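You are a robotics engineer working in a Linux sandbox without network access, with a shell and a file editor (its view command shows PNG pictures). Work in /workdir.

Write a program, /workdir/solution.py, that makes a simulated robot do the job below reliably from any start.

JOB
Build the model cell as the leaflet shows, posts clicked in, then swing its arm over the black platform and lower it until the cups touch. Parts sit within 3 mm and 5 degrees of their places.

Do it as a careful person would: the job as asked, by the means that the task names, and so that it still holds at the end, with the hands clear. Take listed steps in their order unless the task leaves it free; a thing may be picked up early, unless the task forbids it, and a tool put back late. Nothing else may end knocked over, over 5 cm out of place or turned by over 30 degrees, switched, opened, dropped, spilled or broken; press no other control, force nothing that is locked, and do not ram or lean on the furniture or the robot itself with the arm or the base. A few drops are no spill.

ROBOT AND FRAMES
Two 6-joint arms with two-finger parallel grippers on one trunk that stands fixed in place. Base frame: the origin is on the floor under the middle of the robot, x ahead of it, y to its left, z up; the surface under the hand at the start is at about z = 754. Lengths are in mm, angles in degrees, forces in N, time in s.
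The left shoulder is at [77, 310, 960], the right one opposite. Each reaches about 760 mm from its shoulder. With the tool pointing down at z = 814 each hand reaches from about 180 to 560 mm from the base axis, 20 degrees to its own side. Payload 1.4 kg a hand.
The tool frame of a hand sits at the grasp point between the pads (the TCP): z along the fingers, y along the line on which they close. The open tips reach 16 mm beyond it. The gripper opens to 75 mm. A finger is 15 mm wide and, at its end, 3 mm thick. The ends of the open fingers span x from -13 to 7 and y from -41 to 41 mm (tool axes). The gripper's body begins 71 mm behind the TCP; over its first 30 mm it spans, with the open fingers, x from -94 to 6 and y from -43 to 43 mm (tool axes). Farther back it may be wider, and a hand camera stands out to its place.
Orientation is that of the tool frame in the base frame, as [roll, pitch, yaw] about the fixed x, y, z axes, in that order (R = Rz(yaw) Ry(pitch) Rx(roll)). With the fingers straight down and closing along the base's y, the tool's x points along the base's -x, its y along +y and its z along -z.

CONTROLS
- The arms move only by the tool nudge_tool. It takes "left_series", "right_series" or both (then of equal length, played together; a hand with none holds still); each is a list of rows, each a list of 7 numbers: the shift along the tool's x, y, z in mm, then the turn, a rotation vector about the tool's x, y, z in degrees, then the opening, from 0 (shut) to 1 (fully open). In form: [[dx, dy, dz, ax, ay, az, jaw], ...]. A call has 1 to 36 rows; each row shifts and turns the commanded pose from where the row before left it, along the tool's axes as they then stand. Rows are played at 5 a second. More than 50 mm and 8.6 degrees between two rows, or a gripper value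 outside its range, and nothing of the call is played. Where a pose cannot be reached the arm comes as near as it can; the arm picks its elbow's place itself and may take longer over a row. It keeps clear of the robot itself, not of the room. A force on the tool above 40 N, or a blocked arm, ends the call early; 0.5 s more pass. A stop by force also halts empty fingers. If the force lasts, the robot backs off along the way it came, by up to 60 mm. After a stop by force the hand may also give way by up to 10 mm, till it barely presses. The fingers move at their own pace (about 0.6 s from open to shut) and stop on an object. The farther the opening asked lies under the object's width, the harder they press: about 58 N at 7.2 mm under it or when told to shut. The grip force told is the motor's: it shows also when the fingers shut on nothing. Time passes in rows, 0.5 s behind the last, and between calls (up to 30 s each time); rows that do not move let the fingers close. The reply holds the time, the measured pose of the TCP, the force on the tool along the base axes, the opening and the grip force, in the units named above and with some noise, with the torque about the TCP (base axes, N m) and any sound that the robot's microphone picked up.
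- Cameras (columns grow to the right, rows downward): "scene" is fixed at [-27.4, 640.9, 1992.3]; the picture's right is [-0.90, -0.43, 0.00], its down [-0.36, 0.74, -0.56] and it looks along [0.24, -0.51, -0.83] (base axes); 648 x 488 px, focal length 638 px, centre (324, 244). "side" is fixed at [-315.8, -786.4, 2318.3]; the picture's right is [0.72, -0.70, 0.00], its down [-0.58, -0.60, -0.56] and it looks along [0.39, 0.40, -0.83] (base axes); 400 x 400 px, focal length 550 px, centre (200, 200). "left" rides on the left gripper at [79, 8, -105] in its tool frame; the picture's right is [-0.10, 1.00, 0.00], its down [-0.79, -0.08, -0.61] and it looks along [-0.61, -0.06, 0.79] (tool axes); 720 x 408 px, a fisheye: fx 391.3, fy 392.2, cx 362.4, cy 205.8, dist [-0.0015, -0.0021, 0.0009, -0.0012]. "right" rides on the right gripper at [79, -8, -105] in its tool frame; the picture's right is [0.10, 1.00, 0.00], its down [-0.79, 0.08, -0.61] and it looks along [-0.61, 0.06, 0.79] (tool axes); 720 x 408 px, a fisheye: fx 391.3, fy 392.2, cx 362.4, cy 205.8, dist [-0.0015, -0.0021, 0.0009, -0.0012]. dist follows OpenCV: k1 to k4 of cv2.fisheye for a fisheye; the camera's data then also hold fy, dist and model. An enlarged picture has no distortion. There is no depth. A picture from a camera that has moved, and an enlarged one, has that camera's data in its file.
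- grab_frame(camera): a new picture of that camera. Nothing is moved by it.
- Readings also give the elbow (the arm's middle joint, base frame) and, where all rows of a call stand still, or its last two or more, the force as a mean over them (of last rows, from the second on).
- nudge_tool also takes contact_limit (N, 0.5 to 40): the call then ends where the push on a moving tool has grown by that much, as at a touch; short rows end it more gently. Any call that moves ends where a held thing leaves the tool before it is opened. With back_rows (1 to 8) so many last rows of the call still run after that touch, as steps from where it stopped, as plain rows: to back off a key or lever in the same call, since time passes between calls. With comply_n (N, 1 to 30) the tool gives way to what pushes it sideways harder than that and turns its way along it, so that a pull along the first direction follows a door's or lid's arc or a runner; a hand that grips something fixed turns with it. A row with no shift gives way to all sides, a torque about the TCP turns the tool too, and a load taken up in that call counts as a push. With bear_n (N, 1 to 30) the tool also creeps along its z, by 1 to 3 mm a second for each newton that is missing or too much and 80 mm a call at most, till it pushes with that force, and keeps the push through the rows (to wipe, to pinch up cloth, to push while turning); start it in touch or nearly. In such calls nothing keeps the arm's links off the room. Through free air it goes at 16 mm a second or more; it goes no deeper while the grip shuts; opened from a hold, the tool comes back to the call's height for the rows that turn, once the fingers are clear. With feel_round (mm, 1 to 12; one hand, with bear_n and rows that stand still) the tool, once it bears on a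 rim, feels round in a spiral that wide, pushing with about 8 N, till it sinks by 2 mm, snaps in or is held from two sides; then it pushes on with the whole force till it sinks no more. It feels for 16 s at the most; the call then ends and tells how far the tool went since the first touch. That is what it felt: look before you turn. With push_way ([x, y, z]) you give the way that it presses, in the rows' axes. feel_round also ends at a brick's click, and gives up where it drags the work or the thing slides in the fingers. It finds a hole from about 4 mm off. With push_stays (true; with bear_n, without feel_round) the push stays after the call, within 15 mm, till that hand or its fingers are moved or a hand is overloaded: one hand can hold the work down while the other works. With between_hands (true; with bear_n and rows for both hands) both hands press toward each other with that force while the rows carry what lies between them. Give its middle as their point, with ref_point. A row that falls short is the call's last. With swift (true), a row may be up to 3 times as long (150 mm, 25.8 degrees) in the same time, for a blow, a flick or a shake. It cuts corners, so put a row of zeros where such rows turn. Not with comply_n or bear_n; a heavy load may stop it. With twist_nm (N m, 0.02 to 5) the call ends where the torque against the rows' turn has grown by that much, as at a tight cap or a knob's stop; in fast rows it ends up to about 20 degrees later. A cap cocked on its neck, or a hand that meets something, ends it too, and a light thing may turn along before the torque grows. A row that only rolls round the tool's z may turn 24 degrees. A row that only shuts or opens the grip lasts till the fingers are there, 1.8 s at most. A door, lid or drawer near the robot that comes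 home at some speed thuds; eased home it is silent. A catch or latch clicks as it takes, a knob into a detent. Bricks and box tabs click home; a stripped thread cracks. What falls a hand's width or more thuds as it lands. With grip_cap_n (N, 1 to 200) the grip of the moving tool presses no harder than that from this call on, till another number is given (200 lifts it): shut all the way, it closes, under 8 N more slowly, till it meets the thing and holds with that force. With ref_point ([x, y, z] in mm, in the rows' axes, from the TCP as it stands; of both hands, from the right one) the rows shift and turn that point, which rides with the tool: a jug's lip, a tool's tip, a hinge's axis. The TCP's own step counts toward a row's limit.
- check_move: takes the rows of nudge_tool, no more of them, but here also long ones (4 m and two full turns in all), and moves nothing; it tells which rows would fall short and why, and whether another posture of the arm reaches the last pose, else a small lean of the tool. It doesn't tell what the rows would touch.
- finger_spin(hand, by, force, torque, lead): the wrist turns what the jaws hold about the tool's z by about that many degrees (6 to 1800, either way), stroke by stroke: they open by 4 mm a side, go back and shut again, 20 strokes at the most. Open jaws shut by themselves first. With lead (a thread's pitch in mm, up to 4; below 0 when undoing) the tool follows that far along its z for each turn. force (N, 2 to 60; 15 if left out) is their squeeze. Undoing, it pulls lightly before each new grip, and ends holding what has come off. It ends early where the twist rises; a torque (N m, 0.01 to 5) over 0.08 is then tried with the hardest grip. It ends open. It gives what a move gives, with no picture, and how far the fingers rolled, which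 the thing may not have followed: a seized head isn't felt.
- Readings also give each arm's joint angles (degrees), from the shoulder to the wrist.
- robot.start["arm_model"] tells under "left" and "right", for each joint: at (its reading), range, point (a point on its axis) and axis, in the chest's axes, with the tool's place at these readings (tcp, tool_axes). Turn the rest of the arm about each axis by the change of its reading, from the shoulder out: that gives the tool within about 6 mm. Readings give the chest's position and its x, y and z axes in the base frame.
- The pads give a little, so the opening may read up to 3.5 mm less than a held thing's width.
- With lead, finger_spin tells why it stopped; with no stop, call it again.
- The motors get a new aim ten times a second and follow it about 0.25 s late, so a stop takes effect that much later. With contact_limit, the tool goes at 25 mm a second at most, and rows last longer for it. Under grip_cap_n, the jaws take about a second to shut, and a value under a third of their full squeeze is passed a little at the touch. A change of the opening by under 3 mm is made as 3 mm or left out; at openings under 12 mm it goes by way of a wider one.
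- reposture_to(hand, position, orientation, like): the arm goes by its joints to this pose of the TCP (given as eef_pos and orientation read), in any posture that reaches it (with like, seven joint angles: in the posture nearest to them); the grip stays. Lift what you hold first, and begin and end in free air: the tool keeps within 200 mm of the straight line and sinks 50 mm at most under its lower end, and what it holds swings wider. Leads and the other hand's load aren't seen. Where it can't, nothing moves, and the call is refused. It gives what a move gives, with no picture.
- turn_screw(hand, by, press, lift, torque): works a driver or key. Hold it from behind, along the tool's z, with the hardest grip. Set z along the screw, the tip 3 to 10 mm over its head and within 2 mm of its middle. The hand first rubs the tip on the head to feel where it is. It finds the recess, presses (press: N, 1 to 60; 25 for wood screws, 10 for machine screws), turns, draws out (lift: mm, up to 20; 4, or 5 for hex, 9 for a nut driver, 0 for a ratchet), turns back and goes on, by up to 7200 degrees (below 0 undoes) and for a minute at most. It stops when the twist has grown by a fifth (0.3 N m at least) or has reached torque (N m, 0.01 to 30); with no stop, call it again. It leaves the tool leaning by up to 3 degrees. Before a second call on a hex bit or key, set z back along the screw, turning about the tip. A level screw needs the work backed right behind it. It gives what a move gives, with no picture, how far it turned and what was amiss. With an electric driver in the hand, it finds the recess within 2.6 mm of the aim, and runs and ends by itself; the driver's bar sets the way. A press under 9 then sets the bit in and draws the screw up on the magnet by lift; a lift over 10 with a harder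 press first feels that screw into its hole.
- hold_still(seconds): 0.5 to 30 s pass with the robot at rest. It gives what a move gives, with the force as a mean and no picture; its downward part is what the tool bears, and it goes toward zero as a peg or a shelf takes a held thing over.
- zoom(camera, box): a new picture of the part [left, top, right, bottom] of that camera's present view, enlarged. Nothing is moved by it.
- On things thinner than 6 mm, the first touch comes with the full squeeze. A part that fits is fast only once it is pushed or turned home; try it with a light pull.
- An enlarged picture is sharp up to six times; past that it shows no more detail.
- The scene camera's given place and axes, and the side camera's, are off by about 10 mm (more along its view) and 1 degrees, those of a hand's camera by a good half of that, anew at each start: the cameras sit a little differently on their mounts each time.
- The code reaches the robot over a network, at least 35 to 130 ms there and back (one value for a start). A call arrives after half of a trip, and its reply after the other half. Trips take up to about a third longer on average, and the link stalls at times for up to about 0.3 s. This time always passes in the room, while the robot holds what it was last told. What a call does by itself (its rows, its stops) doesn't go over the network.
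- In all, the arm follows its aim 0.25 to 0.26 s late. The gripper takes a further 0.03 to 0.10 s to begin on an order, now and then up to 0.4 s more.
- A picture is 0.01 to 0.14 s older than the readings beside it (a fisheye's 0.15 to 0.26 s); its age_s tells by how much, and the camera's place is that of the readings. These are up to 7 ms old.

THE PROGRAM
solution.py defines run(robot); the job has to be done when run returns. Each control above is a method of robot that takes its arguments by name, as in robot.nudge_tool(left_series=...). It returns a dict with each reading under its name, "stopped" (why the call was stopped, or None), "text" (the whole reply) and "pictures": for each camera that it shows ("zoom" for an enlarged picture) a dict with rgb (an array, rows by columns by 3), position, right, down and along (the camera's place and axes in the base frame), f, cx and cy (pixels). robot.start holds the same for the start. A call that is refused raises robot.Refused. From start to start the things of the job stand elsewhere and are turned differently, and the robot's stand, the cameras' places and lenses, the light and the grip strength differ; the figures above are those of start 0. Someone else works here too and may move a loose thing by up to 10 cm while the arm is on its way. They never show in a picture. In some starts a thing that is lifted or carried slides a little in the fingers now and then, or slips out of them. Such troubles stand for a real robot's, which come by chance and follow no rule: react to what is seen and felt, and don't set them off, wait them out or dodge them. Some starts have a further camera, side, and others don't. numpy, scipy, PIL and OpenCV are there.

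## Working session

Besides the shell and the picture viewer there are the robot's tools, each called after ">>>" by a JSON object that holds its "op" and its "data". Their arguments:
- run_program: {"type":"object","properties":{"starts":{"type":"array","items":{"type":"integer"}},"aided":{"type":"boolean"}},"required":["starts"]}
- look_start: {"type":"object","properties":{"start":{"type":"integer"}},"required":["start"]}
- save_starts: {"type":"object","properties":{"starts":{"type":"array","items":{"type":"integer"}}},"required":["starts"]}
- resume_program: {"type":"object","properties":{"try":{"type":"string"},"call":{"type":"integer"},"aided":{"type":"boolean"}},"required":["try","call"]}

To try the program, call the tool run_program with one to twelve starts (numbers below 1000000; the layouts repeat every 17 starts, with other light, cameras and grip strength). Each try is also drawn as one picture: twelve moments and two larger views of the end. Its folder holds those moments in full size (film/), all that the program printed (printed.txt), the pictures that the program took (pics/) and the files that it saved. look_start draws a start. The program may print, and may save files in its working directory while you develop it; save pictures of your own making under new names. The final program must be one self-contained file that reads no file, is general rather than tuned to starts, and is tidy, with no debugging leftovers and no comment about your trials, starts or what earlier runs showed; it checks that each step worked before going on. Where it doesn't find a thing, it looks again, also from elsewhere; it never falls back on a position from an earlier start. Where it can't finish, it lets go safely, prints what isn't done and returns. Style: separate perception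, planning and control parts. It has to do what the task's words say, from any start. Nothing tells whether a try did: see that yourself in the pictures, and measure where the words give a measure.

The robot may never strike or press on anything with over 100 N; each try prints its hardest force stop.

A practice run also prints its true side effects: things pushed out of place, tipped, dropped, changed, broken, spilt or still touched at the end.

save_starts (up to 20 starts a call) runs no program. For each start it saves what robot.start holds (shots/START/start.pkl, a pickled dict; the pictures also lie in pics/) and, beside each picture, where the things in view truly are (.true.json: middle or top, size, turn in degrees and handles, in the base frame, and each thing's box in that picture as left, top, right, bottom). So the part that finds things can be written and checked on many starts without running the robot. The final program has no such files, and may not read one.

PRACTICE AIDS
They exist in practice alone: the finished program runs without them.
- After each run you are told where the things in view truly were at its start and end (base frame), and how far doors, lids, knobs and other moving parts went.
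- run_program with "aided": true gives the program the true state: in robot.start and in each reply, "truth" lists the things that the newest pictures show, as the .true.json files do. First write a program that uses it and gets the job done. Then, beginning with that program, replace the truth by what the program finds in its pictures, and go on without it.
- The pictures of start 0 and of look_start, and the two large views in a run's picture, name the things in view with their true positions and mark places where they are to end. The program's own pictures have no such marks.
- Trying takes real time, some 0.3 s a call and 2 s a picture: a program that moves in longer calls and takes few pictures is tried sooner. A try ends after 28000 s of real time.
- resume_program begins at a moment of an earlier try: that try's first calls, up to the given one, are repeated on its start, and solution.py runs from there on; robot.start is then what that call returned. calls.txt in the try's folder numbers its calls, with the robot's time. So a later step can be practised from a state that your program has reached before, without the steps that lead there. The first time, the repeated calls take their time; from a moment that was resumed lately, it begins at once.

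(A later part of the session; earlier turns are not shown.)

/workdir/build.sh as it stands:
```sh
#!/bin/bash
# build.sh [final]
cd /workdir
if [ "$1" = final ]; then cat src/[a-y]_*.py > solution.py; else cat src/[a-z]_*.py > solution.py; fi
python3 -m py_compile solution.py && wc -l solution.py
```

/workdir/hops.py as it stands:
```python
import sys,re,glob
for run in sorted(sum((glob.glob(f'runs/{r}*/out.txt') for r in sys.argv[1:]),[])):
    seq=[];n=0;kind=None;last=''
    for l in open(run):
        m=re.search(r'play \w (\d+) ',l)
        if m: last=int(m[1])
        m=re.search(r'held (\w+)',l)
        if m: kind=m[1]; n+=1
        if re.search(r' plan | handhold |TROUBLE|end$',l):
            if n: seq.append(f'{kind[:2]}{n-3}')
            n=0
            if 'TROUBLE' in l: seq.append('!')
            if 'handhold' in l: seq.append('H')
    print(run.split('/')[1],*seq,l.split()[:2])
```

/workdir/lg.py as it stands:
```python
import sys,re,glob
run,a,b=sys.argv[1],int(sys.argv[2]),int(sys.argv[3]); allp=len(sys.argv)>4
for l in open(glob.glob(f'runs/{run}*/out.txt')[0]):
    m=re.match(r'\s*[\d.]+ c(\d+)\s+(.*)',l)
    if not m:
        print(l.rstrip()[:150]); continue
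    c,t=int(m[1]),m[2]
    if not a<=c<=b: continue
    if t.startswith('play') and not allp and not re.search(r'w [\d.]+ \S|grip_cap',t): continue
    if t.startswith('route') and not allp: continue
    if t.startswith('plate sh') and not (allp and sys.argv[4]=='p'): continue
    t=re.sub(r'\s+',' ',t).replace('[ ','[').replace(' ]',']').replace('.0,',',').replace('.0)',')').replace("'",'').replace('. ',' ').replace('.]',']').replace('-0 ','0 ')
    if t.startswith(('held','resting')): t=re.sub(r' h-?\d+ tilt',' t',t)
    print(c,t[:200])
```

```bash
cd /workdir && python3 lg.py 033_start25 237 270 a
```

```text
237 play l 5 p[-152 369.6 128.8] h111 l-34 err [-0.4 -0.2 -3.7] r0.4 F [0 1 -1] w 10.4
237 stood True
238 plate None
238 held post [-130.3 308.5 26.2] t [-9.9 28.3] d [7.4 2.9 -0.1 -3.9 9.7 -10.6] 1.00/34 *0.85/64 0.44/15 TRUE [-140 336 24] -59.0
238 route 5 clear 31..16 q [31 43 63 75 87 50] t5.9
239 play l 24 p[-98.4 78 149.1] h15 l-3 err [-1 0 -2.6] r0.6 F [1 0 0] w 10.4
240 held post [-100.1 78 27.2] t [0.2 -0.5] d [0.2 0 0 0.2 -0.2 -0.1] 1.00/34 *0.72/50 TRUE [-103 77 33] -156.0
241 play l 3 p[-98.7 79.7 140.9] h15 l-3 err [-1.9 -0.2 -1] r0.5 F [1 -1 -0] w 10.4
242 play l 4 p[-98.1 82.2 124.8] h15 l-3 err [-0.4 -1.7 7.4] r0.9 F [1 -2 4] w 10.4
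243 held post [-102.2 82.1 3.4] t [0.5 -1] d [-0.1 -0.1 0 0.1 0 -0.1] 0.97/33 *0.72/46 TRUE [-104 81 10] -157.0
244 play l 4 p[-100.2 81.2 133.3] h15 l-4 err [-1.9 -0.5 -3.6] r0.5 F [0 0 -1] w 10.4
244 route 2 clear 8..16 q [30 45 62 76 86 49] t0.0
245 play l 2 p[-93.8 76.9 145.8] h15 l-4 err [-0.5 -2.3 0.7] r0.4 F [-1 0 -0] w 10.4
246 held post [-99.1 74.4 31.3] t [-0.5 -0.1] d [-0.1 0 0 0 0 0.8] 1.00/34 *0.71/53 TRUE [-99 74 30] -157.0
247 play l 4 p[-87.6 88.6 134.3] h15 l-4 err [-0.5 -2.1 3] r0.4 F [0 0 2] w 10.4
248 play l 3 p[-87.4 91.2 130.6] h15 l-4 err [-0.9 -1.6 2.3] r0.4 F [1 0 0] w 10.4
249 held post [-94 89.3 16.2] t [-0.1 -0.3] d [0.1 0 0 -0.1 0.4 0] 0.79/15 0.68/15 *0.30/22 TRUE [-94 89 15] -157.0
250 play l 12 p[-85.7 93.7 118.5] h15 l-4 err [-0.5 -0.6 1.2] r0.2 F [1 0 0] w 10.4
251 held post [-92.3 91.7 4.3] t [0.1 0] d [0 0 0 -0.1 0.2 0] 0.65/15 0.45/15 *0.35/26 TRUE [-91 91 3] -156.0
252 play l 3 p[-84.8 93.3 116.3] h15 l-4 err [-0.3 -5.9 18.2] r2.0 F [0 0 6] w 10.4
253 play l 2 p[-84.9 92.9 115.3] h15 l-4 err [-0.4 -9.4 29.7] r3.2 F [3 -1 11] w 10.4
254 play l 2 p[-84.8 93.8 113.7] h15 l-4 err [-0.1 -11.9 39.2] r4.4 F [2 0 15] w 10.4 heard: snap
255 play l 6 p[-86.5 93.2 116.5] h15 l-4 err [-0.9 -0.1 2.8] r0.1 F [-1 0 1] w 10.4
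256 play l 0 p[-86 93.2 115.5] h16 l-4 err [-0.4 -0.1 1.8] r0.2 F [-1 -1 0] w 18.4
257 play l 0 p[-85.8 93.1 114.9] h16 l-4 err [-0.2 -0.2 1.3] r0.2 F [1 -1 -1] w 31.6
258 play l 3 p[-86 93.3 151.8] h15 l-4 err [-0.3 0.2 -3.2] r0.4 F [0 0 -0] w 31.6
258 end
```

```bash
cd /workdir && ./build.sh final
```

```text
2220 solution.py
```

>>> {"op": "run_program", "data": {"starts": [34,42]}}

```text
start 34: the program ran to its end; ended at 557 s after 255 calls; force stops 0; side effects: none; picture: runs/034_start34/film.png
truly, at the start (base frame, mm): model platform middle [381.0, -465.0, 749.0], turned -178.0 degrees; model cheese middle [195.0, -236.0, 755.0], turned -136.0 degrees; model cheese middle [277.0, 269.0, 755.0], turned 27.0 degrees; model cheese middle [344.0, 83.0, 755.0], turned 153.0 degrees; magazine post middle [440.0, 168.0, 808.0], turned -90.0 degrees; magazine post middle [440.0, 120.0, 808.0], turned -90.0 degrees; magazine post middle [440.0, 72.0, 808.0], turned -90.0 degrees; model arm middle [408.0, -196.0, 907.0], turned to 35.0 degrees (shut -6.0, open 40.0); model arm turret middle [396.0, -165.0, 803.0], turned to 70.0 degrees (shut -25.0, open 85.0)
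truly, at the end (base frame, mm): model platform middle [303.0, -293.0, 763.0], turned -128.0 degrees; model cheese middle [321.0, -55.0, 799.0], turned -48.0 degrees; model cheese middle [320.0, -54.0, 829.0], turned 57.0 degrees; model cheese middle [321.0, -55.0, 769.0], turned 138.0 degrees; magazine post middle [303.0, -84.0, 809.0], turned -44.0 degrees; magazine post middle [303.0, -26.0, 809.0], turned -75.0 degrees; magazine post middle [353.0, -55.0, 809.0], turned -163.0 degrees; model arm middle [349.0, -233.0, 884.0], turned to -0.1 degrees (shut -6.0, open 40.0); model arm turret middle [404.0, -173.0, 803.0], turned to -0.7 degrees (shut -25.0, open 85.0)
truly, parts that move: model arm turns from -6 (shut) to 40 (open) degrees: 35 at the start, -0.1 to 36.2 on the way, -0.1 at the end; model arm turret turns from -25 (shut) to 85 (open) degrees: 70 at the start, -1 to 70.7 on the way, -0.7 at the end
The cell is built and its arm is lowered.

start 42: the program ran to its end; ended at 463 s after 250 calls; force stops 0; side effects: none; picture: runs/034_start42/film.png
truly, at the start (base frame, mm): model platform middle [462.0, -355.0, 749.0], turned 40.0 degrees; model cheese middle [335.0, 272.0, 755.0], turned -42.0 degrees; model cheese middle [459.0, 315.0, 755.0], turned -61.0 degrees; model cheese middle [640.0, 230.0, 755.0], turned 53.0 degrees; magazine post middle [540.0, 318.0, 808.0], turned -90.0 degrees; magazine post middle [540.0, 270.0, 808.0], turned -90.0 degrees; magazine post middle [540.0, 222.0, 808.0], turned -90.0 degrees; model arm middle [508.0, -46.0, 907.0], turned to 35.0 degrees (shut -6.0, open 40.0); model arm turret middle [496.0, -15.0, 803.0], turned to 70.0 degrees (shut -25.0, open 85.0)
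truly, at the end (base frame, mm): model platform middle [403.0, -143.0, 763.0], turned 52.0 degrees; model cheese middle [420.0, 94.0, 769.0], turned 34.0 degrees; model cheese middle [420.0, 95.0, 799.0], turned -76.0 degrees; model cheese middle [420.0, 95.0, 829.0], turned 8.0 degrees; magazine post middle [403.0, 66.0, 809.0], turned -30.0 degrees; magazine post middle [403.0, 124.0, 809.0], turned -106.0 degrees; magazine post middle [453.0, 95.0, 809.0], turned 135.0 degrees
truly, parts that move: model arm turns from -6 (shut) to 40 (open) degrees: 35 at the start, -0.1 to 35.6 on the way, -0.1 at the end; model arm turret turns from -25 (shut) to 85 (open) degrees: 70 at the start, -0.3 to 70 on the way, 0.1 at the end
The cell is built and its arm is lowered.
```

View /workdir/runs/034_start34/film.png

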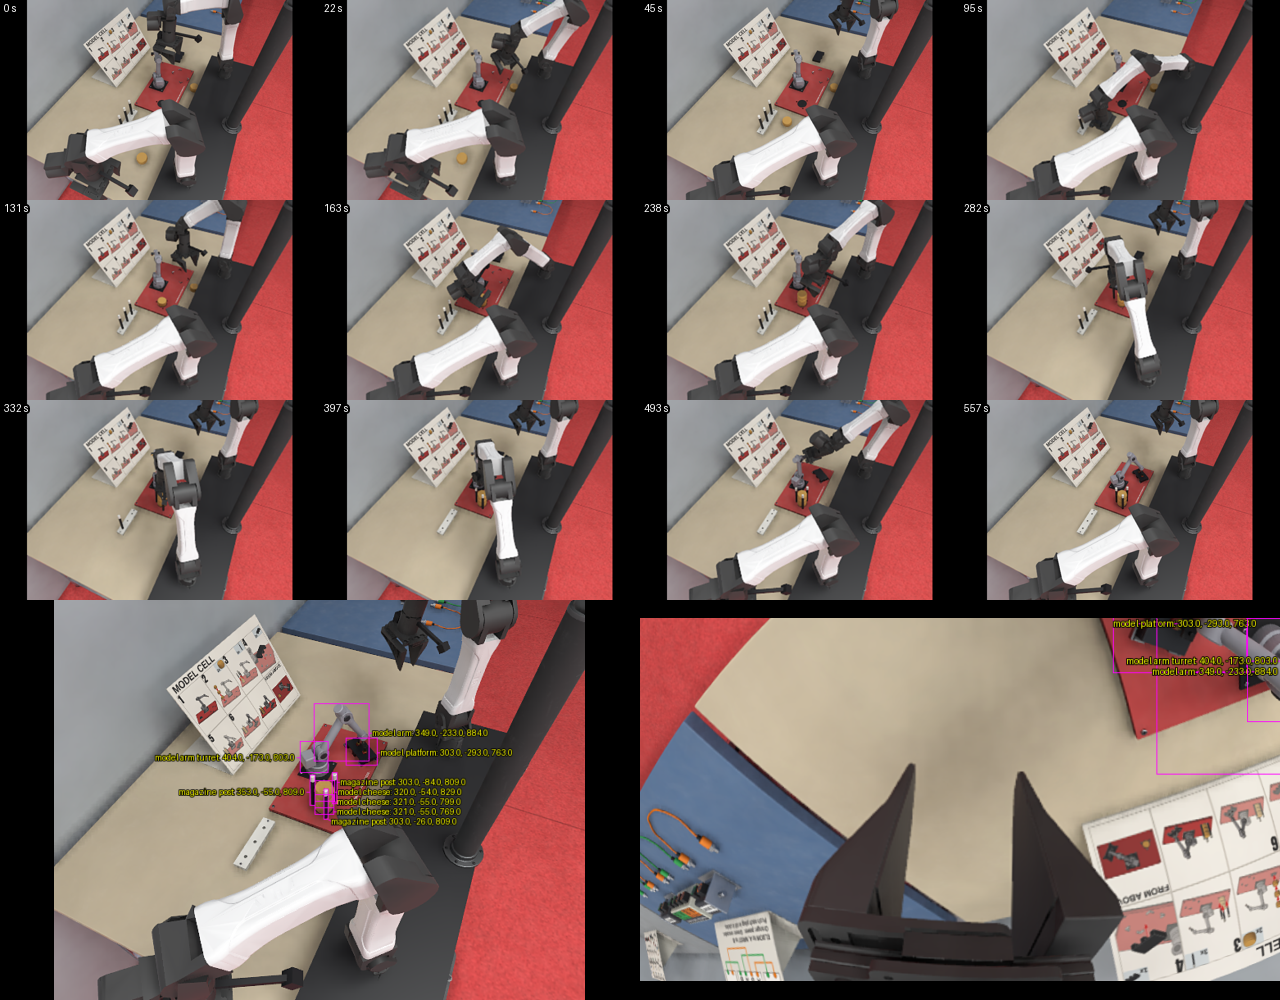

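```bash
cd /workdir && cp solution.py /tmp/final_034.py && cp -r src /tmp/src_backup_7 && ls runs | tail -4
```

```text
032_start25
033_start25
034_start34
034_start42
```

```bash
cd /workdir && ./build.sh
```

```text
2340 solution.py
```

>>> {"op": "run_program", "data": {"starts": [35,36,37,38,39,40,41,43,44,45,46,47], "aided": true}}

```text
start 35: the program ran to its end; ended at 464 s after 251 calls; force stops 0; side effects: none; picture: runs/035_start35/film.png
truly, at the start (base frame, mm): model platform middle [378.0, -370.0, 749.0], turned -37.0 degrees; model cheese middle [349.0, 251.0, 755.0], turned -124.0 degrees; model cheese middle [564.0, 147.0, 755.0], turned 50.0 degrees; model cheese middle [574.0, 295.0, 755.0], turned -65.0 degrees; magazine post middle [490.0, 268.0, 808.0], turned -90.0 degrees; magazine post middle [490.0, 220.0, 808.0], turned -90.0 degrees; magazine post middle [490.0, 172.0, 808.0], turned -90.0 degrees; model arm middle [458.0, -96.0, 907.0], turned to 35.0 degrees (shut -6.0, open 40.0); model arm turret middle [446.0, -65.0, 803.0], turned to 70.0 degrees (shut -25.0, open 85.0); model cell leaflet middle [649.0, -190.0, 873.0], turned -84.0 degrees
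truly, at the end (base frame, mm): model platform middle [353.0, -193.0, 763.0], turned -128.0 degrees; model cheese middle [369.0, 45.0, 769.0], turned -34.0 degrees; model cheese middle [369.0, 45.0, 799.0], turned 85.0 degrees; model cheese middle [369.0, 45.0, 829.0], turned -81.0 degrees; magazine post middle [353.0, 16.0, 809.0], turned -30.0 degrees; magazine post middle [353.0, 74.0, 809.0], turned -106.0 degrees; magazine post middle [403.0, 45.0, 809.0], turned -164.0 degrees; model arm middle [399.0, -132.0, 884.0], turned to -0.1 degrees (shut -6.0, open 40.0)
truly, parts that move: model arm turns from -6 (shut) to 40 (open) degrees: 35 at the start, -0.1 to 35 on the way, -0.1 at the end; model arm turret turns from -25 (shut) to 85 (open) degrees: 70 at the start, -1 to 70.8 on the way, -0.6 at the end
The cell is built and its arm is lowered.

start 36: the program ran to its end; ended at 493 s after 264 calls; force stops 0; side effects: none; picture: runs/035_start36/film.png
truly, at the start (base frame, mm): model platform middle [299.0, -465.0, 749.0], turned -131.0 degrees; model cheese middle [571.0, 146.0, 755.0], turned -88.0 degrees; model cheese middle [326.0, 212.0, 755.0], turned 40.0 degrees; model cheese middle [236.0, 265.0, 755.0], turned -63.0 degrees; magazine post middle [490.0, 218.0, 808.0], turned -90.0 degrees; magazine post middle [490.0, 170.0, 808.0], turned -90.0 degrees; magazine post middle [490.0, 122.0, 808.0], turned -90.0 degrees; model arm middle [458.0, -146.0, 907.0], turned to 35.0 degrees (shut -6.0, open 40.0); model arm turret middle [446.0, -115.0, 803.0], turned to 70.0 degrees (shut -25.0, open 85.0); model cell leaflet middle [709.0, -128.0, 873.0], turned -103.0 degrees
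truly, at the end (base frame, mm): model platform middle [353.0, -243.0, 763.0], turned -128.0 degrees; model cheese middle [370.0, -5.0, 799.0], turned -29.0 degrees; model cheese middle [370.0, -5.0, 769.0], turned 115.0 degrees; model cheese middle [370.0, -6.0, 829.0], turned 12.0 degrees; magazine post middle [353.0, -34.0, 809.0], turned -16.0 degrees; magazine post middle [353.0, 24.0, 809.0], turned -75.0 degrees; magazine post middle [403.0, -5.0, 809.0], turned -162.0 degrees; model arm middle [400.0, -184.0, 884.0], turned to -0.1 degrees (shut -6.0, open 40.0); model arm turret middle [454.0, -122.0, 803.0], turned to 0.6 degrees (shut -25.0, open 85.0)
truly, parts that move: model arm turns from -6 (shut) to 40 (open) degrees: 35 at the start, -0.1 to 35.2 on the way, -0.1 at the end; model arm turret turns from -25 (shut) to 85 (open) degrees: 70 at the start, -0.4 to 70.3 on the way, 0.6 at the end
The cell is built and its arm is lowered.

start 37: the program ran to its end; ended at 441 s after 241 calls; force stops 0; side effects: none; picture: runs/035_start37/film.png
truly, at the start (base frame, mm): model platform middle [274.0, -458.0, 749.0], turned -31.0 degrees; model cheese middle [416.0, 76.0, 755.0], turned -7.0 degrees; model cheese middle [538.0, 290.0, 755.0], turned 45.0 degrees; model cheese middle [376.0, 315.0, 755.0], turned -64.0 degrees; magazine post middle [490.0, 168.0, 808.0], turned -90.0 degrees; magazine post middle [490.0, 120.0, 808.0], turned -90.0 degrees; magazine post middle [490.0, 72.0, 808.0], turned -90.0 degrees; model arm middle [458.0, -196.0, 907.0], turned to 35.0 degrees (shut -6.0, open 40.0); model arm turret middle [446.0, -165.0, 803.0], turned to 70.0 degrees (shut -25.0, open 85.0); model cell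 leaflet middle [667.0, -174.0, 873.0], turned -98.0 degrees
truly, at the end (base frame, mm): model platform middle [353.0, -293.0, 763.0], turned 52.0 degrees; model cheese middle [369.0, -55.0, 769.0], turned -67.0 degrees; model cheese middle [370.0, -56.0, 829.0], turned 0.0 degrees; model cheese middle [370.0, -55.0, 799.0], turned -109.0 degrees; magazine post middle [353.0, -84.0, 809.0], turned -30.0 degrees; magazine post middle [353.0, -26.0, 809.0], turned -75.0 degrees; magazine post middle [403.0, -55.0, 809.0], turned -105.0 degrees; model arm middle [399.0, -233.0, 884.0], turned to -0.1 degrees (shut -6.0, open 40.0); model arm turret middle [454.0, -173.0, 803.0], turned to -0.1 degrees (shut -25.0, open 85.0)
truly, parts that move: model arm turns from -6 (shut) to 40 (open) degrees: 35 at the start, -0.1 to 36.3 on the way, -0.1 at the end; model arm turret turns from -25 (shut) to 85 (open) degrees: 70 at the start, -0.5 to 70.7 on the way, -0.1 at the end
The cell is built and its arm is lowered.

start 38: the program ran to its end; ended at 518 s after 264 calls; force stops 0; side effects: none; picture: runs/035_start38/film.png
truly, at the start (base frame, mm): model platform middle [358.0, -491.0, 749.0], turned 65.0 degrees; model cheese middle [566.0, 206.0, 755.0], turned -169.0 degrees; model cheese middle [349.0, 243.0, 755.0], turned -12.0 degrees; model cheese middle [226.0, 109.0, 755.0], turned 41.0 degrees; magazine post middle [440.0, 168.0, 808.0], turned -90.0 degrees; magazine post middle [440.0, 120.0, 808.0], turned -90.0 degrees; magazine post middle [440.0, 72.0, 808.0], turned -90.0 degrees; model arm middle [408.0, -196.0, 907.0], turned to 35.0 degrees (shut -6.0, open 40.0); model arm turret middle [396.0, -165.0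, 803.0], turned to 70.0 degrees (shut -25.0, open 85.0); model cell leaflet middle [582.0, -279.0, 873.0], turned -92.0 degrees
truly, at the end (base frame, mm): model platform middle [302.0, -293.0, 763.0], turned 52.0 degrees; model cheese middle [320.0, -55.0, 829.0], turned 131.0 degrees; model cheese middle [321.0, -55.0, 799.0], turned -57.0 degrees; model cheese middle [320.0, -56.0, 769.0], turned 146.0 degrees; magazine post middle [303.0, -84.0, 809.0], turned -31.0 degrees; magazine post middle [303.0, -26.0, 809.0], turned -89.0 degrees; magazine post middle [353.0, -55.0, 809.0], turned -151.0 degrees; model arm middle [349.0, -233.0, 884.0], turned to -0.1 degrees (shut -6.0, open 40.0); model arm turret middle [404.0, -173.0, 803.0], turned to -0.4 degrees (shut -25.0, open 85.0); model cell leaflet middle [582.0, -279.0, 873.0], turned -92.0 degrees
truly, parts that move: model arm turns from -6 (shut) to 40 (open) degrees: 35 at the start, -0.1 to 35.9 on the way, -0.1 at the end; model arm turret turns from -25 (shut) to 85 (open) degrees: 70 at the start, -1 to 70.3 on the way, -0.4 at the end
The cell is built and its arm is lowered.

start 39: the program ran to its end; ended at 566 s after 328 calls; force stops 0; side effects: none; picture: runs/035_start39/film.png
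truly, at the start (base frame, mm): model platform middle [319.0, -399.0, 749.0], turned -114.0 degrees; model cheese middle [281.0, 400.0, 755.0], turned -147.0 degrees; model cheese middle [597.0, 340.0, 755.0], turned -113.0 degrees; model cheese middle [240.0, 107.0, 755.0], turned 49.0 degrees; magazine post middle [490.0, 268.0, 808.0], turned -90.0 degrees; magazine post middle [490.0, 220.0, 808.0], turned -90.0 degrees; magazine post middle [490.0, 172.0, 808.0], turned -90.0 degrees; model arm middle [458.0, -96.0, 907.0], turned to 35.0 degrees (shut -6.0, open 40.0); model arm turret middle [446.0, -65.0, 803.0], turned to 70.0 degrees (shut -25.0, open 85.0)
truly, at the end (base frame, mm): model platform middle [353.0, -193.0, 763.0], turned -128.0 degrees; model cheese middle [370.0, 45.0, 799.0], turned 109.0 degrees; model cheese middle [369.0, 45.0, 829.0], turned -142.0 degrees; model cheese middle [370.0, 45.0, 769.0], turned 169.0 degrees; magazine post middle [353.0, 16.0, 809.0], turned -30.0 degrees; magazine post middle [353.0, 74.0, 809.0], turned -74.0 degrees; magazine post middle [403.0, 45.0, 809.0], turned -164.0 degrees; model arm middle [399.0, -133.0, 884.0], turned to -0.1 degrees (shut -6.0, open 40.0)
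truly, parts that move: model arm turns from -6 (shut) to 40 (open) degrees: 35 at the start, -0.1 to 35.6 on the way, -0.1 at the end; model arm turret turns from -25 (shut) to 85 (open) degrees: 70 at the start, -0.4 to 71.3 on the way, -0.2 at the end
The cell is built and its arm is lowered.

start 40: the program ran to its end; ended at 442 s after 239 calls; force stops 0; side effects: none; picture: runs/035_start40/film.png
truly, at the start (base frame, mm): model platform middle [307.0, -293.0, 749.0], turned -131.0 degrees; model cheese middle [560.0, 156.0, 755.0], turned -73.0 degrees; model cheese middle [377.0, 304.0, 755.0], turned -95.0 degrees; model cheese middle [372.0, 198.0, 755.0], turned -131.0 degrees; magazine post middle [490.0, 318.0, 808.0], turned -90.0 degrees; magazine post middle [490.0, 270.0, 808.0], turned -90.0 degrees; magazine post middle [490.0, 222.0, 808.0], turned -90.0 degrees; model arm middle [458.0, -46.0, 907.0], turned to 35.0 degrees (shut -6.0, open 40.0); model arm turret middle [446.0, -15.0, 803.0], turned to 70.0 degrees (shut -25.0, open 85.0)
truly, at the end (base frame, mm): model platform middle [352.0, -143.0, 763.0], turned 53.0 degrees; model cheese middle [370.0, 96.0, 799.0], turned -88.0 degrees; model cheese middle [370.0, 95.0, 829.0], turned -125.0 degrees; model cheese middle [370.0, 96.0, 769.0], turned -11.0 degrees; magazine post middle [353.0, 66.0, 809.0], turned -30.0 degrees; magazine post middle [353.0, 124.0, 809.0], turned -89.0 degrees; magazine post middle [403.0, 95.0, 809.0], turned -149.0 degrees; model arm middle [399.0, -83.0, 884.0], turned to -0.1 degrees (shut -6.0, open 40.0)
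truly, parts that move: model arm turns from -6 (shut) to 40 (open) degrees: 35 at the start, -0.1 to 35.3 on the way, -0.1 at the end; model arm turret turns from -25 (shut) to 85 (open) degrees: 70 at the start, -0.7 to 70 on the way, -0.4 at the end
The cell is built and its arm is lowered.

start 41: the program ran to its end; ended at 518 s after 283 calls; force stops 0; side effects: none; picture: runs/035_start41/film.png
truly, at the start (base frame, mm): model platform middle [582.0, -358.0, 749.0], turned 32.0 degrees; model cheese middle [391.0, 260.0, 755.0], turned -148.0 degrees; model cheese middle [295.0, 79.0, 755.0], turned -2.0 degrees; model cheese middle [323.0, 382.0, 755.0], turned 11.0 degrees; magazine post middle [540.0, 268.0, 808.0], turned -90.0 degrees; magazine post middle [540.0, 220.0, 808.0], turned -90.0 degrees; magazine post middle [540.0, 172.0, 808.0], turned -90.0 degrees; model arm middle [508.0, -96.0, 907.0], turned to 35.0 degrees (shut -6.0, open 40.0); model arm turret middle [496.0, -65.0, 803.0], turned to 70.0 degrees (shut -25.0, open 85.0)
truly, at the end (base frame, mm): model platform middle [403.0, -194.0, 763.0], turned 52.0 degrees; model cheese middle [420.0, 46.0, 799.0], turned -73.0 degrees; model cheese middle [420.0, 45.0, 769.0], turned 13.0 degrees; model cheese middle [420.0, 46.0, 829.0], turned -4.0 degrees; magazine post middle [403.0, 16.0, 809.0], turned -30.0 degrees; magazine post middle [403.0, 74.0, 809.0], turned -150.0 degrees; magazine post middle [453.0, 45.0, 809.0], turned -152.0 degrees; model arm middle [450.0, -133.0, 884.0], turned to -0.1 degrees (shut -6.0, open 40.0)
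truly, parts that move: model arm turns from -6 (shut) to 40 (open) degrees: 35 at the start, -0.1 to 35 on the way, -0.1 at the end; model arm turret turns from -25 (shut) to 85 (open) degrees: 70 at the start, 0.1 to 70 on the way, 0.5 at the end
c111 the post is not in the hand
The cell is built and its arm is lowered.

start 43: the program ran to its end; ended at 780 s after 404 calls; force stops 0; side effects: cell cheese is still touched; picture: runs/035_start43/film.png
truly, at the start (base frame, mm): model platform middle [358.0, -409.0, 749.0], turned 46.0 degrees; model cheese middle [568.0, 231.0, 755.0], turned 18.0 degrees; model cheese middle [395.0, 167.0, 755.0], turned -136.0 degrees; model cheese middle [296.0, 110.0, 755.0], turned 142.0 degrees; magazine post middle [490.0, 218.0, 808.0], turned -90.0 degrees; magazine post middle [490.0, 170.0, 808.0], turned -90.0 degrees; magazine post middle [490.0, 122.0, 808.0], turned -90.0 degrees; model arm middle [458.0, -146.0, 907.0], turned to 35.0 degrees (shut -6.0, open 40.0); model arm turret middle [446.0, -115.0, 803.0], turned to 70.0 degrees (shut -25.0, open 85.0); model cell leaflet middle [733.0, -100.0, 873.0], turned -87.0 degrees
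truly, at the end (base frame, mm): model platform middle [358.0, -409.0, 749.0], turned 46.0 degrees; model cheese middle [568.0, 231.0, 755.0], turned -13.0 degrees; model cheese middle [299.0, 111.0, 755.0], turned -64.0 degrees; model cheese middle [365.0, -11.0, 769.0], turned -173.0 degrees; magazine post middle [490.0, 218.0, 808.0], turned -93.0 degrees; magazine post middle [353.0, 24.0, 809.0], turned -71.0 degrees; magazine post middle [405.0, -3.0, 810.0], turned -170.0 degrees; model arm turret middle [446.0, -115.0, 803.0], turned to 70.0 degrees (shut -25.0, open 85.0); model arm middle [458.0, -146.0, 907.0], turned to 35.0 degrees (shut -6.0, open 40.0)
truly, parts that move: model arm turns from -6 (shut) to 40 (open) degrees: 35 at the start, 35 to 35 on the way, 35 at the end; model arm turret turns from -25 (shut) to 85 (open) degrees: 70 at the start, 70 to 70 on the way, 70 at the end
c226 the post does not go into its place
c274 no free way for the hand
c332 the cheese does not go into its place
c390 the cheese does not go into its place
c398 the cheese is not in the hand
c404 the cheese is not in the hand
CRASH RuntimeError('dev cap')

start 44: the program ran to its end; ended at 445 s after 253 calls; force stops 0; side effects: none; picture: runs/035_start44/film.png
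truly, at the start (base frame, mm): model platform middle [310.0, -483.0, 749.0], turned -175.0 degrees; model cheese middle [374.0, 119.0, 755.0], turned -38.0 degrees; model cheese middle [279.0, 183.0, 755.0], turned -173.0 degrees; model cheese middle [225.0, 62.0, 755.0], turned -52.0 degrees; magazine post middle [490.0, 218.0, 808.0], turned -90.0 degrees; magazine post middle [490.0, 170.0, 808.0], turned -90.0 degrees; magazine post middle [490.0, 122.0, 808.0], turned -90.0 degrees; model arm middle [458.0, -146.0, 907.0], turned to 35.0 degrees (shut -6.0, open 40.0); model arm turret middle [446.0, -115.0, 803.0], turned to 70.0 degrees (shut -25.0, open 85.0)
truly, at the end (base frame, mm): model platform middle [353.0, -243.0, 763.0], turned -128.0 degrees; model cheese middle [369.0, -6.0, 769.0], turned 82.0 degrees; model cheese middle [371.0, -5.0, 829.0], turned -143.0 degrees; model cheese middle [370.0, -5.0, 799.0], turned 23.0 degrees; magazine post middle [353.0, -34.0, 809.0], turned -16.0 degrees; magazine post middle [353.0, 24.0, 809.0], turned -75.0 degrees; magazine post middle [403.0, -5.0, 809.0], turned -165.0 degrees; model arm middle [400.0, -183.0, 884.0], turned to -0.1 degrees (shut -6.0, open 40.0)
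truly, parts that move: model arm turns from -6 (shut) to 40 (open) degrees: 35 at the start, -0.1 to 35.2 on the way, -0.1 at the end; model arm turret turns from -25 (shut) to 85 (open) degrees: 70 at the start, -0.1 to 70 on the way, 0.2 at the end
The cell is built and its arm is lowered.

start 45: the program ran to its end; ended at 431 s after 244 calls; force stops 0; side effects: none; picture: runs/035_start45/film.png
truly, at the start (base frame, mm): model platform middle [383.0, -317.0, 749.0], turned 34.0 degrees; model cheese middle [290.0, 34.0, 755.0], turned 9.0 degrees; model cheese middle [399.0, 359.0, 755.0], turned 103.0 degrees; model cheese middle [644.0, 280.0, 755.0], turned -180.0 degrees; magazine post middle [540.0, 318.0, 808.0], turned -90.0 degrees; magazine post middle [540.0, 270.0, 808.0], turned -90.0 degrees; magazine post middle [540.0, 222.0, 808.0], turned -90.0 degrees; model arm middle [508.0, -46.0, 907.0], turned to 35.0 degrees (shut -6.0, open 40.0); model arm turret middle [496.0, -15.0, 803.0], turned to 70.0 degrees (shut -25.0, open 85.0)
truly, at the end (base frame, mm): model platform middle [403.0, -143.0, 763.0], turned 52.0 degrees; model cheese middle [420.0, 95.0, 769.0], turned 129.0 degrees; model cheese middle [420.0, 95.0, 799.0], turned 163.0 degrees; model cheese middle [420.0, 96.0, 829.0], turned -150.0 degrees; magazine post middle [403.0, 66.0, 809.0], turned -15.0 degrees; magazine post middle [403.0, 124.0, 809.0], turned -91.0 degrees; magazine post middle [453.0, 95.0, 809.0], turned -166.0 degrees
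truly, parts that move: model arm turns from -6 (shut) to 40 (open) degrees: 35 at the start, -0.1 to 35.6 on the way, -0.1 at the end; model arm turret turns from -25 (shut) to 85 (open) degrees: 70 at the start, -0.6 to 70 on the way, -0.4 at the end
The cell is built and its arm is lowered.

start 46: the program ran to its end; ended at 453 s after 245 calls; force stops 0; side effects: none; picture: runs/035_start46/film.png
truly, at the start (base frame, mm): model platform middle [382.0, -379.0, 749.0], turned 140.0 degrees; model cheese middle [416.0, 373.0, 755.0], turned 146.0 degrees; model cheese middle [313.0, 172.0, 755.0], turned -111.0 degrees; model cheese middle [500.0, 42.0, 755.0], turned -46.0 degrees; magazine post middle [440.0, 268.0, 808.0], turned -90.0 degrees; magazine post middle [440.0, 220.0, 808.0], turned -90.0 degrees; magazine post middle [440.0, 172.0, 808.0], turned -90.0 degrees; model arm middle [408.0, -96.0, 907.0], turned to 35.0 degrees (shut -6.0, open 40.0); model arm turret middle [396.0, -65.0, 803.0], turned to 70.0 degrees (shut -25.0, open 85.0)
truly, at the end (base frame, mm): model platform middle [303.0, -193.0, 763.0], turned 52.0 degrees; model cheese middle [320.0, 46.0, 829.0], turned 86.0 degrees; model cheese middle [320.0, 45.0, 769.0], turned 9.0 degrees; model cheese middle [320.0, 44.0, 799.0], turned -152.0 degrees; magazine post middle [303.0, 16.0, 809.0], turned -30.0 degrees; magazine post middle [303.0, 74.0, 809.0], turned -75.0 degrees; magazine post middle [353.0, 45.0, 809.0], turned -164.0 degrees; model arm middle [350.0, -133.0, 884.0], turned to -0.1 degrees (shut -6.0, open 40.0)
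truly, parts that move: model arm turns from -6 (shut) to 40 (open) degrees: 35 at the start, -0.1 to 35.7 on the way, -0.1 at the end; model arm turret turns from -25 (shut) to 85 (open) degrees: 70 at the start, -0.3 to 70.4 on the way, 0.6 at the end
The cell is built and its arm is lowered.

start 47: the program ran to its end; ended at 531 s after 262 calls; force stops 0; side effects: none; picture: runs/035_start47/film.png
truly, at the start (base frame, mm): model platform middle [399.0, -516.0, 749.0], turned -145.0 degrees; model cheese middle [316.0, 80.0, 755.0], turned -88.0 degrees; model cheese middle [350.0, 269.0, 755.0], turned -104.0 degrees; model cheese middle [561.0, 119.0, 755.0], turned 98.0 degrees; magazine post middle [440.0, 168.0, 808.0], turned -90.0 degrees; magazine post middle [440.0, 120.0, 808.0], turned -90.0 degrees; magazine post middle [440.0, 72.0, 808.0], turned -90.0 degrees; model arm middle [408.0, -196.0, 907.0], turned to 35.0 degrees (shut -6.0, open 40.0); model arm turret middle [396.0, -165.0, 803.0], turned to 70.0 degrees (shut -25.0, open 85.0); model cell leaflet middle [646.0, -274.0, 873.0], turned -76.0 degrees
truly, at the end (base frame, mm): model platform middle [303.0, -292.0, 763.0], turned -128.0 degrees; model cheese middle [321.0, -55.0, 769.0], turned -88.0 degrees; model cheese middle [320.0, -54.0, 829.0], turned -164.0 degrees; model cheese middle [320.0, -55.0, 799.0], turned 145.0 degrees; magazine post middle [303.0, -84.0, 809.0], turned -30.0 degrees; magazine post middle [303.0, -26.0, 809.0], turned -60.0 degrees; magazine post middle [353.0, -55.0, 809.0], turned -165.0 degrees; model arm middle [350.0, -233.0, 884.0], turned to -0.1 degrees (shut -6.0, open 40.0); model arm turret middle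 [404.0, -172.0, 803.0], turned to 0.2 degrees (shut -25.0, open 85.0)
truly, parts that move: model arm turns from -6 (shut) to 40 (open) degrees: 35 at the start, -0.1 to 35.7 on the way, -0.1 at the end; model arm turret turns from -25 (shut) to 85 (open) degrees: 70 at the start, -0.4 to 70 on the way, 0.2 at the end
The cell is built and its arm is lowered.
```

```bash
cd /workdir && python3 hops.py 035 && python3 lg.py 035_start43 100 230 | cut -c1-150 | head -90
```

```text
035_start35 ch2 ch1 ch1 po3 po4 po5 pl1 H H ['840.3', 'c251']
035_start36 ch4 ch1 ch4 po4 po4 po3 pl1 H H ['861.6', 'c264']
035_start37 ch2 ch2 ch1 po3 po3 po4 pl1 H H ['788.7', 'c241']
035_start38 ch8 ch1 ch1 po4 po3 po4 pl1 H H ['934.5', 'c264']
035_start39 ch1 ch1 ch2 po3 po3 po4 pl1 pl1 H H ['937.7', 'c328']
035_start40 ch1 ch1 ch1 po5 po3 po3 pl1 H H ['805.8', 'c239']
035_start41 ch1 ch2 ch1 po5 ! po0 po3 po4 po3 pl1 H H ['895.4', 'c283']
035_start43 ch1 ch1 ch1 po3 po3 po24 ! po0 ch1 ch-2 ! ch0 ch10 ! ch10 ! ch0 ! ch0 ! ['1394.5', 'c405']
035_start44 ch7 ch1 ch1 po5 po3 po4 pl1 H H ['825.1', 'c253']
035_start45 ch1 ch1 ch2 po3 po4 po3 pl1 H H ['796.0', 'c244']
035_start46 ch1 ch1 ch3 po3 po3 po3 pl1 H H H ['829.5', 'c245']
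035_start47 ch1 ch3 ch3 po5 po3 po4 pl1 H H ['965.1', 'c262']
101 held post [40.6 250.5 36] t [0.9 -0.9] d [0.3 0.3 0 -0.5 0.7 0.3] *0.93/70 0.91/30 TRUE [42 248 34] -90.0
103 held post [-29 119.7 30] t [0.4 0.4] d [-0.1 0.5 0 -0.8 -0.4 0] 1.00/25 *0.67/49 TRUE [-29 120 29] -165.0
106 held post [-32.8 123.7 10.1] t [0.6 0] d [-0.4 -0.2 0 0.4 -0.8 0] 1.00/33 *0.64/48 TRUE [-33 124 10] -165.0
109 held post [-27.8 120.4 30.4] t [-0.1 0.3] d [0.3 0.2 0 -0.4 0.6 0] 1.00/27 *0.79/57 TRUE [-28 121 30] -165.0
112 held post [-36.3 119.6 19.1] t [-0.5 0.7] d [-0.5 -0.4 0 0.7 -0.9 -0] 1.00/17 *0.67/50 TRUE [-38 121 19] -165.0
114 held post [-41.3 118.6 2.4] t [0.1 0.3] d [-0.3 0.3 0 -0.6 -0.4 -0] 0.89/16 *0.59/43 TRUE [-42 119 2] -165.0
121 play l 2 p[-40.6 124.8 101.6] h-150 l10 err [38.2 -26.9 80.3] r13.5 F [-1 1 27] w 10.9 heard: snap
125 plan post [44 299 0] (309, left, 10, -75) t4.6
127 resting post [45.3 295.1 0.5] t [0 -0] d [0 0 0 1.3 -3.7 0.5] *0.98/86 0.97/70 0.18/8 TRUE [45 295 0] -90.0
127 stock [(po, 45, 295), (po, 44, 343), (pl, -88, -285)] t0.0
129 resting post [45.2 295.3 1] t [0 -0] d [0 0 0 -0.1 0.2 0.5] *0.97/85 TRUE [45 295 0] -90.0
135 play l 0 {grip_cap_n: 200} p[41.9 301.7 109] h-75 l10 err [-1.7 2 -3.3] r0.3 F [0 0 -1] w 10.9
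137 held post [41.2 297 36.4] t [0 -0.8] d [0.6 -0.6 0 1.2 1.2 -0.4] *0.94/67 0.94/33 TRUE [41 296 36] -90.0
139 held post [-100.9 163.8 26.9] t [0 -0] d [-0.2 -0.1 0 -0.1 -0.5 -0] 0.97/34 *0.70/50 TRUE [-101 164 27] -75.0
142 held post [-104 167.1 9.3] t [0.4 -0.5] d [0 0 0 -0.1 0.1 -0] 0.97/34 *0.74/52 TRUE [-104 167 10] -75.0
145 held post [-100.8 164.5 28.7] t [-0.3 -0] d [-0.1 -0.1 0 0 -0.2 0.1] 0.97/34 *0.60/43 TRUE [-101 164 28] -75.0
148 held post [-92.6 151 18.4] t [-0.1 0.3] d [-0.2 0.1 0 -0.1 -0.3 -0] 1.00/19 *0.55/41 TRUE [-92 151 18] -75.0
150 held post [-92 148.3 3] t [0 0.3] d [-0.1 0 0 -0.1 -0.2 0] 0.94/15 *0.55/40 TRUE [-92 149 2] -75.0
152 play l 2 p[-95.3 155.5 107.9] h-60 l10 err [11.3 -9.1 24.5] r4.7 F [1 -2 12] w 10.9 heard: snap
156 plan post [44 343 0] (310, left, 10, -15) t3.4
158 resting post [44.5 342.8 0.7] t [0 -0] d [0 0 0 0.5 0 0.7] *1.00/110 1.00/110 0.45/44 TRUE [45 343 0] -90.0
158 stock [(po, 44, 343), (pl, -88, -285)] t0.0
160 resting post [44.3 343 1.1] t [0 -0] d [0 0 0 -0.2 0.2 0.4] *1.00/110 TRUE [45 343 0] -90.0
163 play l 0 {grip_cap_n: 200} p[38.3 344.7 111.9] h-15 l10 err [-0.5 0.5 1.3] r0.3 F [-1 0 0] w 10.9
165 held post [40.5 344 35.1] t [0.7 -0.2] d [0.2 0.2 0 -0.3 0.5 -0.1] 1.00/33 *0.99/74 TRUE [42 344 34] -90.0
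167 held post [-104 78.1 30] t [0.1 0.4] d [-0.1 0 0 0.3 -0.3 -0.7] 0.79/22 *0.50/35 0.45/15 TRUE [-103 81 29] -18.0
170 held post [-104 83.7 10.3] t [0.2 -0.3] d [0 0.1 0 -0.1 0.1 -0] 0.66/19 0.45/15 *0.43/29 TRUE [-103 86 10] -18.0
173 held post [-99.1 78.1 31] t [-0.4 0.4] d [-0.1 -0.1 0 0.2 -0.1 -0] 0.54/19 0.52/15 *0.47/34 TRUE [-98 81 30] -17.0
175 held post [-96.4 87.3 14.5] t [0.1 -0] d [0 0 0 0 -0.1 -0] 0.68/15 0.65/15 *0.40/29 TRUE [-96 89 14] -17.0
177 held post [-92.9 88.9 9.6] t [-0.2 0.5] d [0 0 0 0 0 0] 1.00/15 *0.36/27 TRUE [-92 91 9] -17.0
179 held post [-92.9 89.3 9.6] t [-0.1 0.4] d [0 0 0 0 -0.1 0] 1.00/15 *0.35/26 TRUE [-92 91 9] -17.0
181 held post [-92.1 88.7 9.7] t [0.1 0.3] d [0 0 0 0 0 0] 0.88/15 *0.36/27 TRUE [-92 91 9] -18.0
183 held post [-93.6 90.7 9.6] t [0.4 0] d [0 0.1 0 -0.1 0.1 -0] 0.94/15 *0.39/29 TRUE [-92 93 9] -18.0
186 held post [-100.3 78.4 28.2] t [-0.2 0.5] d [0 0 0 0 0 -0] 0.51/18 *0.48/36 0.45/15 TRUE [-99 81 28] -17.0
189 held post [-94.4 85.3 18.6] t [0 0.5] d [0 0 0 0 -0.1 0] 0.94/15 *0.41/30 TRUE [-94 88 18] -17.0
191 held post [-92.8 88.9 9.6] t [0 0.1] d [0 0 0 0.1 0 0] 1.00/15 *0.39/29 TRUE [-92 91 9] -18.0
193 held post [-91.1 88.9 9.7] t [-0.2 0.2] d [0 0 0 0 0 -0] 0.79/15 0.49/17 *0.38/28 TRUE [-91 91 9] -17.0
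195 held post [-91.7 89.7 9.7] t [0 0.3] d [0 0 0 0 0 0] 0.94/15 *0.40/30 TRUE [-91 92 9] -17.0
197 held post [-92.2 90.5 9.7] t [0.3 0.1] d [0 0 0 -0.1 0 -0] 1.00/15 *0.33/25 TRUE [-91 93 9] -17.0
200 held post [-99.6 77.4 29.6] t [-0.2 0.5] d [0 0 0 0 0 -0] *0.49/35 0.45/15 0.45/15 TRUE [-99 80 29] -17.0
203 held post [-93.7 86.6 18.3] t [0.2 0.2] d [0 0 0 0 -0.1 -0] 0.94/15 *0.40/30 TRUE [-93 89 18] -17.0
205 held post [-90.5 87.6 9.7] t [-0.4 0.4] d [0 -0.1 0 0.1 -0.1 0] 0.68/15 0.51/18 *0.38/27 TRUE [-90 90 9] -18.0
207 held post [-91.6 89.9 9.6] t [-0.4 0.3] d [0 0 0 0 0 -0] 0.94/15 *0.36/27 TRUE [-91 92 9] -17.0
209 held post [-92.6 91.1 9.7] t [0.2 -0.3] d [0 0.1 0 -0.1 0 -0] 1.00/15 *0.37/28 TRUE [-92 93 9] -17.0
211 held post [-91 90.4 9.8] t [0.1 0.1] d [0 0 0 0 0 0] 0.94/15 *0.39/29 TRUE [-90 93 9] -18.0
214 held post [-99.8 77.1 28.9] t [-0.2 0.3] d [0 0 0 -0.1 0.1 -0] *0.46/33 0.45/15 0.45/15 TRUE [-99 80 28] -18.0
217 held post [-94.1 87.6 15.4] t [0.3 0] d [0 0 0 0 -0.1 -0] 1.00/15 *0.40/30 TRUE [-93 90 15] -18.0
219 held post [-94.2 89.6 9.6] t [0.2 0.3] d [0 0 0 0 0 0] 0.94/15 *0.36/27 TRUE [-93 92 9] -18.0
221 held post [-92.6 90.8 9.7] t [-0.1 0.1] d [0 0 0 0.1 0 0] 1.00/15 *0.35/26 TRUE [-92 93 9] -17.0
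223 held post [-92.2 90.6 9.6] t [-0.2 0.2] d [0 0 0 0 0 0] 1.00/15 *0.36/27 TRUE [-92 93 9] -17.0
225 held post [-91.4 89.7 9.6] t [0 0] d [0 0 0 0.1 0 0] 0.94/15 *0.33/25 TRUE [-91 92 9] -18.0
226 TROUBLE Trouble the post does not go into its place
229 held post [45.4 342.2 26.8] t [-2.2 0.4] d [-0.4 -2 0 3.8 -0.4 -0.1] 1.00/33 *0.99/74 TRUE [44 342 26] -92.0
```

```bash
cd /workdir && cat crop.py | head -30; python3 lg.py 035_start43 165 183 p | grep -v "^[0-9]* play" | cut -c1-150; python3 crop.py 035_start43 0 0 720 408 0.9 2 167 173 177 181
```

```text
# crop.py run x0 y0 x1 y1 scale cols calls...   (coordinates in the 720x408 picture)
import sys,glob,cv2,numpy as np
run=glob.glob(f'runs/{sys.argv[1]}*')[0]; x0,y0,x1,y1=[2*int(v) for v in sys.argv[2:6]]; s=float(sys.argv[6]); cols=int(sys.argv[7]); ims=[]
for c in sys.argv[8:]:
    im=cv2.resize(cv2.imread(f'{run}/fit_{int(c):03d}.jpg')[y0:y1,x0:x1],None,fx=s,fy=s,interpolation=cv2.INTER_AREA); cv2.putText(im,c,(3,14),0,.5,(0,255,0),1); ims.append(im)
h=max(i.shape[0] for i in ims);w=max(i.shape[1] for i in ims);W=np.zeros((h*((len(ims)+cols-1)//cols),w*cols,3),np.uint8)
for k,i in enumerate(ims): W[k//cols*h:k//cols*h+i.shape[0],k%cols*w:k%cols*w+i.shape[1]]=i
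cv2.imwrite('v/a.png',W)
165 plate sh 0.97 n 134 rot [0.06 0.05 0.02] tcp [-0.2 -0.1 -0]
165 held post [40.5 344 35.1] t [0.7 -0.2] d [0.2 0.2 0 -0.3 0.5 -0.1] 1.00/33 *0.99/74 TRUE [42 344 34] -90.0
165 route 4 clear 25..13 q [49 43 63 77 99 108] t13.5
167 plate sh 1.00 n 74 rot [-0.03 -0.08 -0.09] tcp [-0.4 -0.3 0.3]
167 held post [-104 78.1 30] t [0.1 0.4] d [-0.1 0 0 0.3 -0.3 -0.7] 0.79/22 *0.50/35 0.45/15 TRUE [-103 81 29] -18.0
170 plate sh 1.00 n 81 rot [-0.03 -0.12 -0.02] tcp [-0.2 0.2 1]
170 held post [-104 83.7 10.3] t [0.2 -0.3] d [0 0.1 0 -0.1 0.1 -0] 0.66/19 0.45/15 *0.43/29 TRUE [-103 86 10] -18.0
171 route 2 clear 5..13 q [50 43 63 78 99 108] t0.0
173 plate sh 1.00 n 68 rot [-0.01 -0.08 0.02] tcp [0.6 0.7 0.4]
173 held post [-99.1 78.1 31] t [-0.4 0.4] d [-0.1 -0.1 0 0.2 -0.1 -0] 0.54/19 0.52/15 *0.47/34 TRUE [-98 81 30] -17.0
175 plate sh 1.00 n 70 rot [0.02 0.06 -0.13] tcp [-0.8 -0.3 0]
175 held post [-96.4 87.3 14.5] t [0.1 -0] d [0 0 0 0 -0.1 -0] 0.68/15 0.65/15 *0.40/29 TRUE [-96 89 14] -17.0
177 plate sh 1.00 n 85 rot [0.02 -0.02 -0.07] tcp [-0.4 0.1 0.4]
177 held post [-92.9 88.9 9.6] t [-0.2 0.5] d [0 0 0 0 0 0] 1.00/15 *0.36/27 TRUE [-92 91 9] -17.0
179 plate sh 1.00 n 85 rot [0.01 -0.01 -0.08] tcp [-0.6 0 0.3]
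179 held post [-92.9 89.3 9.6] t [-0.1 0.4] d [0 0 0 0 -0.1 0] 1.00/15 *0.35/26 TRUE [-92 91 9] -17.0
181 plate sh 1.00 n 85 rot [0 0.03 -0.11] tcp [-0.7 -0.2 0.2]
181 held post [-92.1 88.7 9.7] t [0.1 0.3] d [0 0 0 0 0 0] 0.88/15 *0.36/27 TRUE [-92 91 9] -18.0
183 plate sh 1.00 n 84 rot [0.01 0.01 -0.09] tcp [-0.6 -0.1 0.4]
183 held post [-93.6 90.7 9.6] t [0.4 0] d [0 0.1 0 -0.1 0.1 -0] 0.94/15 *0.39/29 TRUE [-92 93 9] -18.0
```

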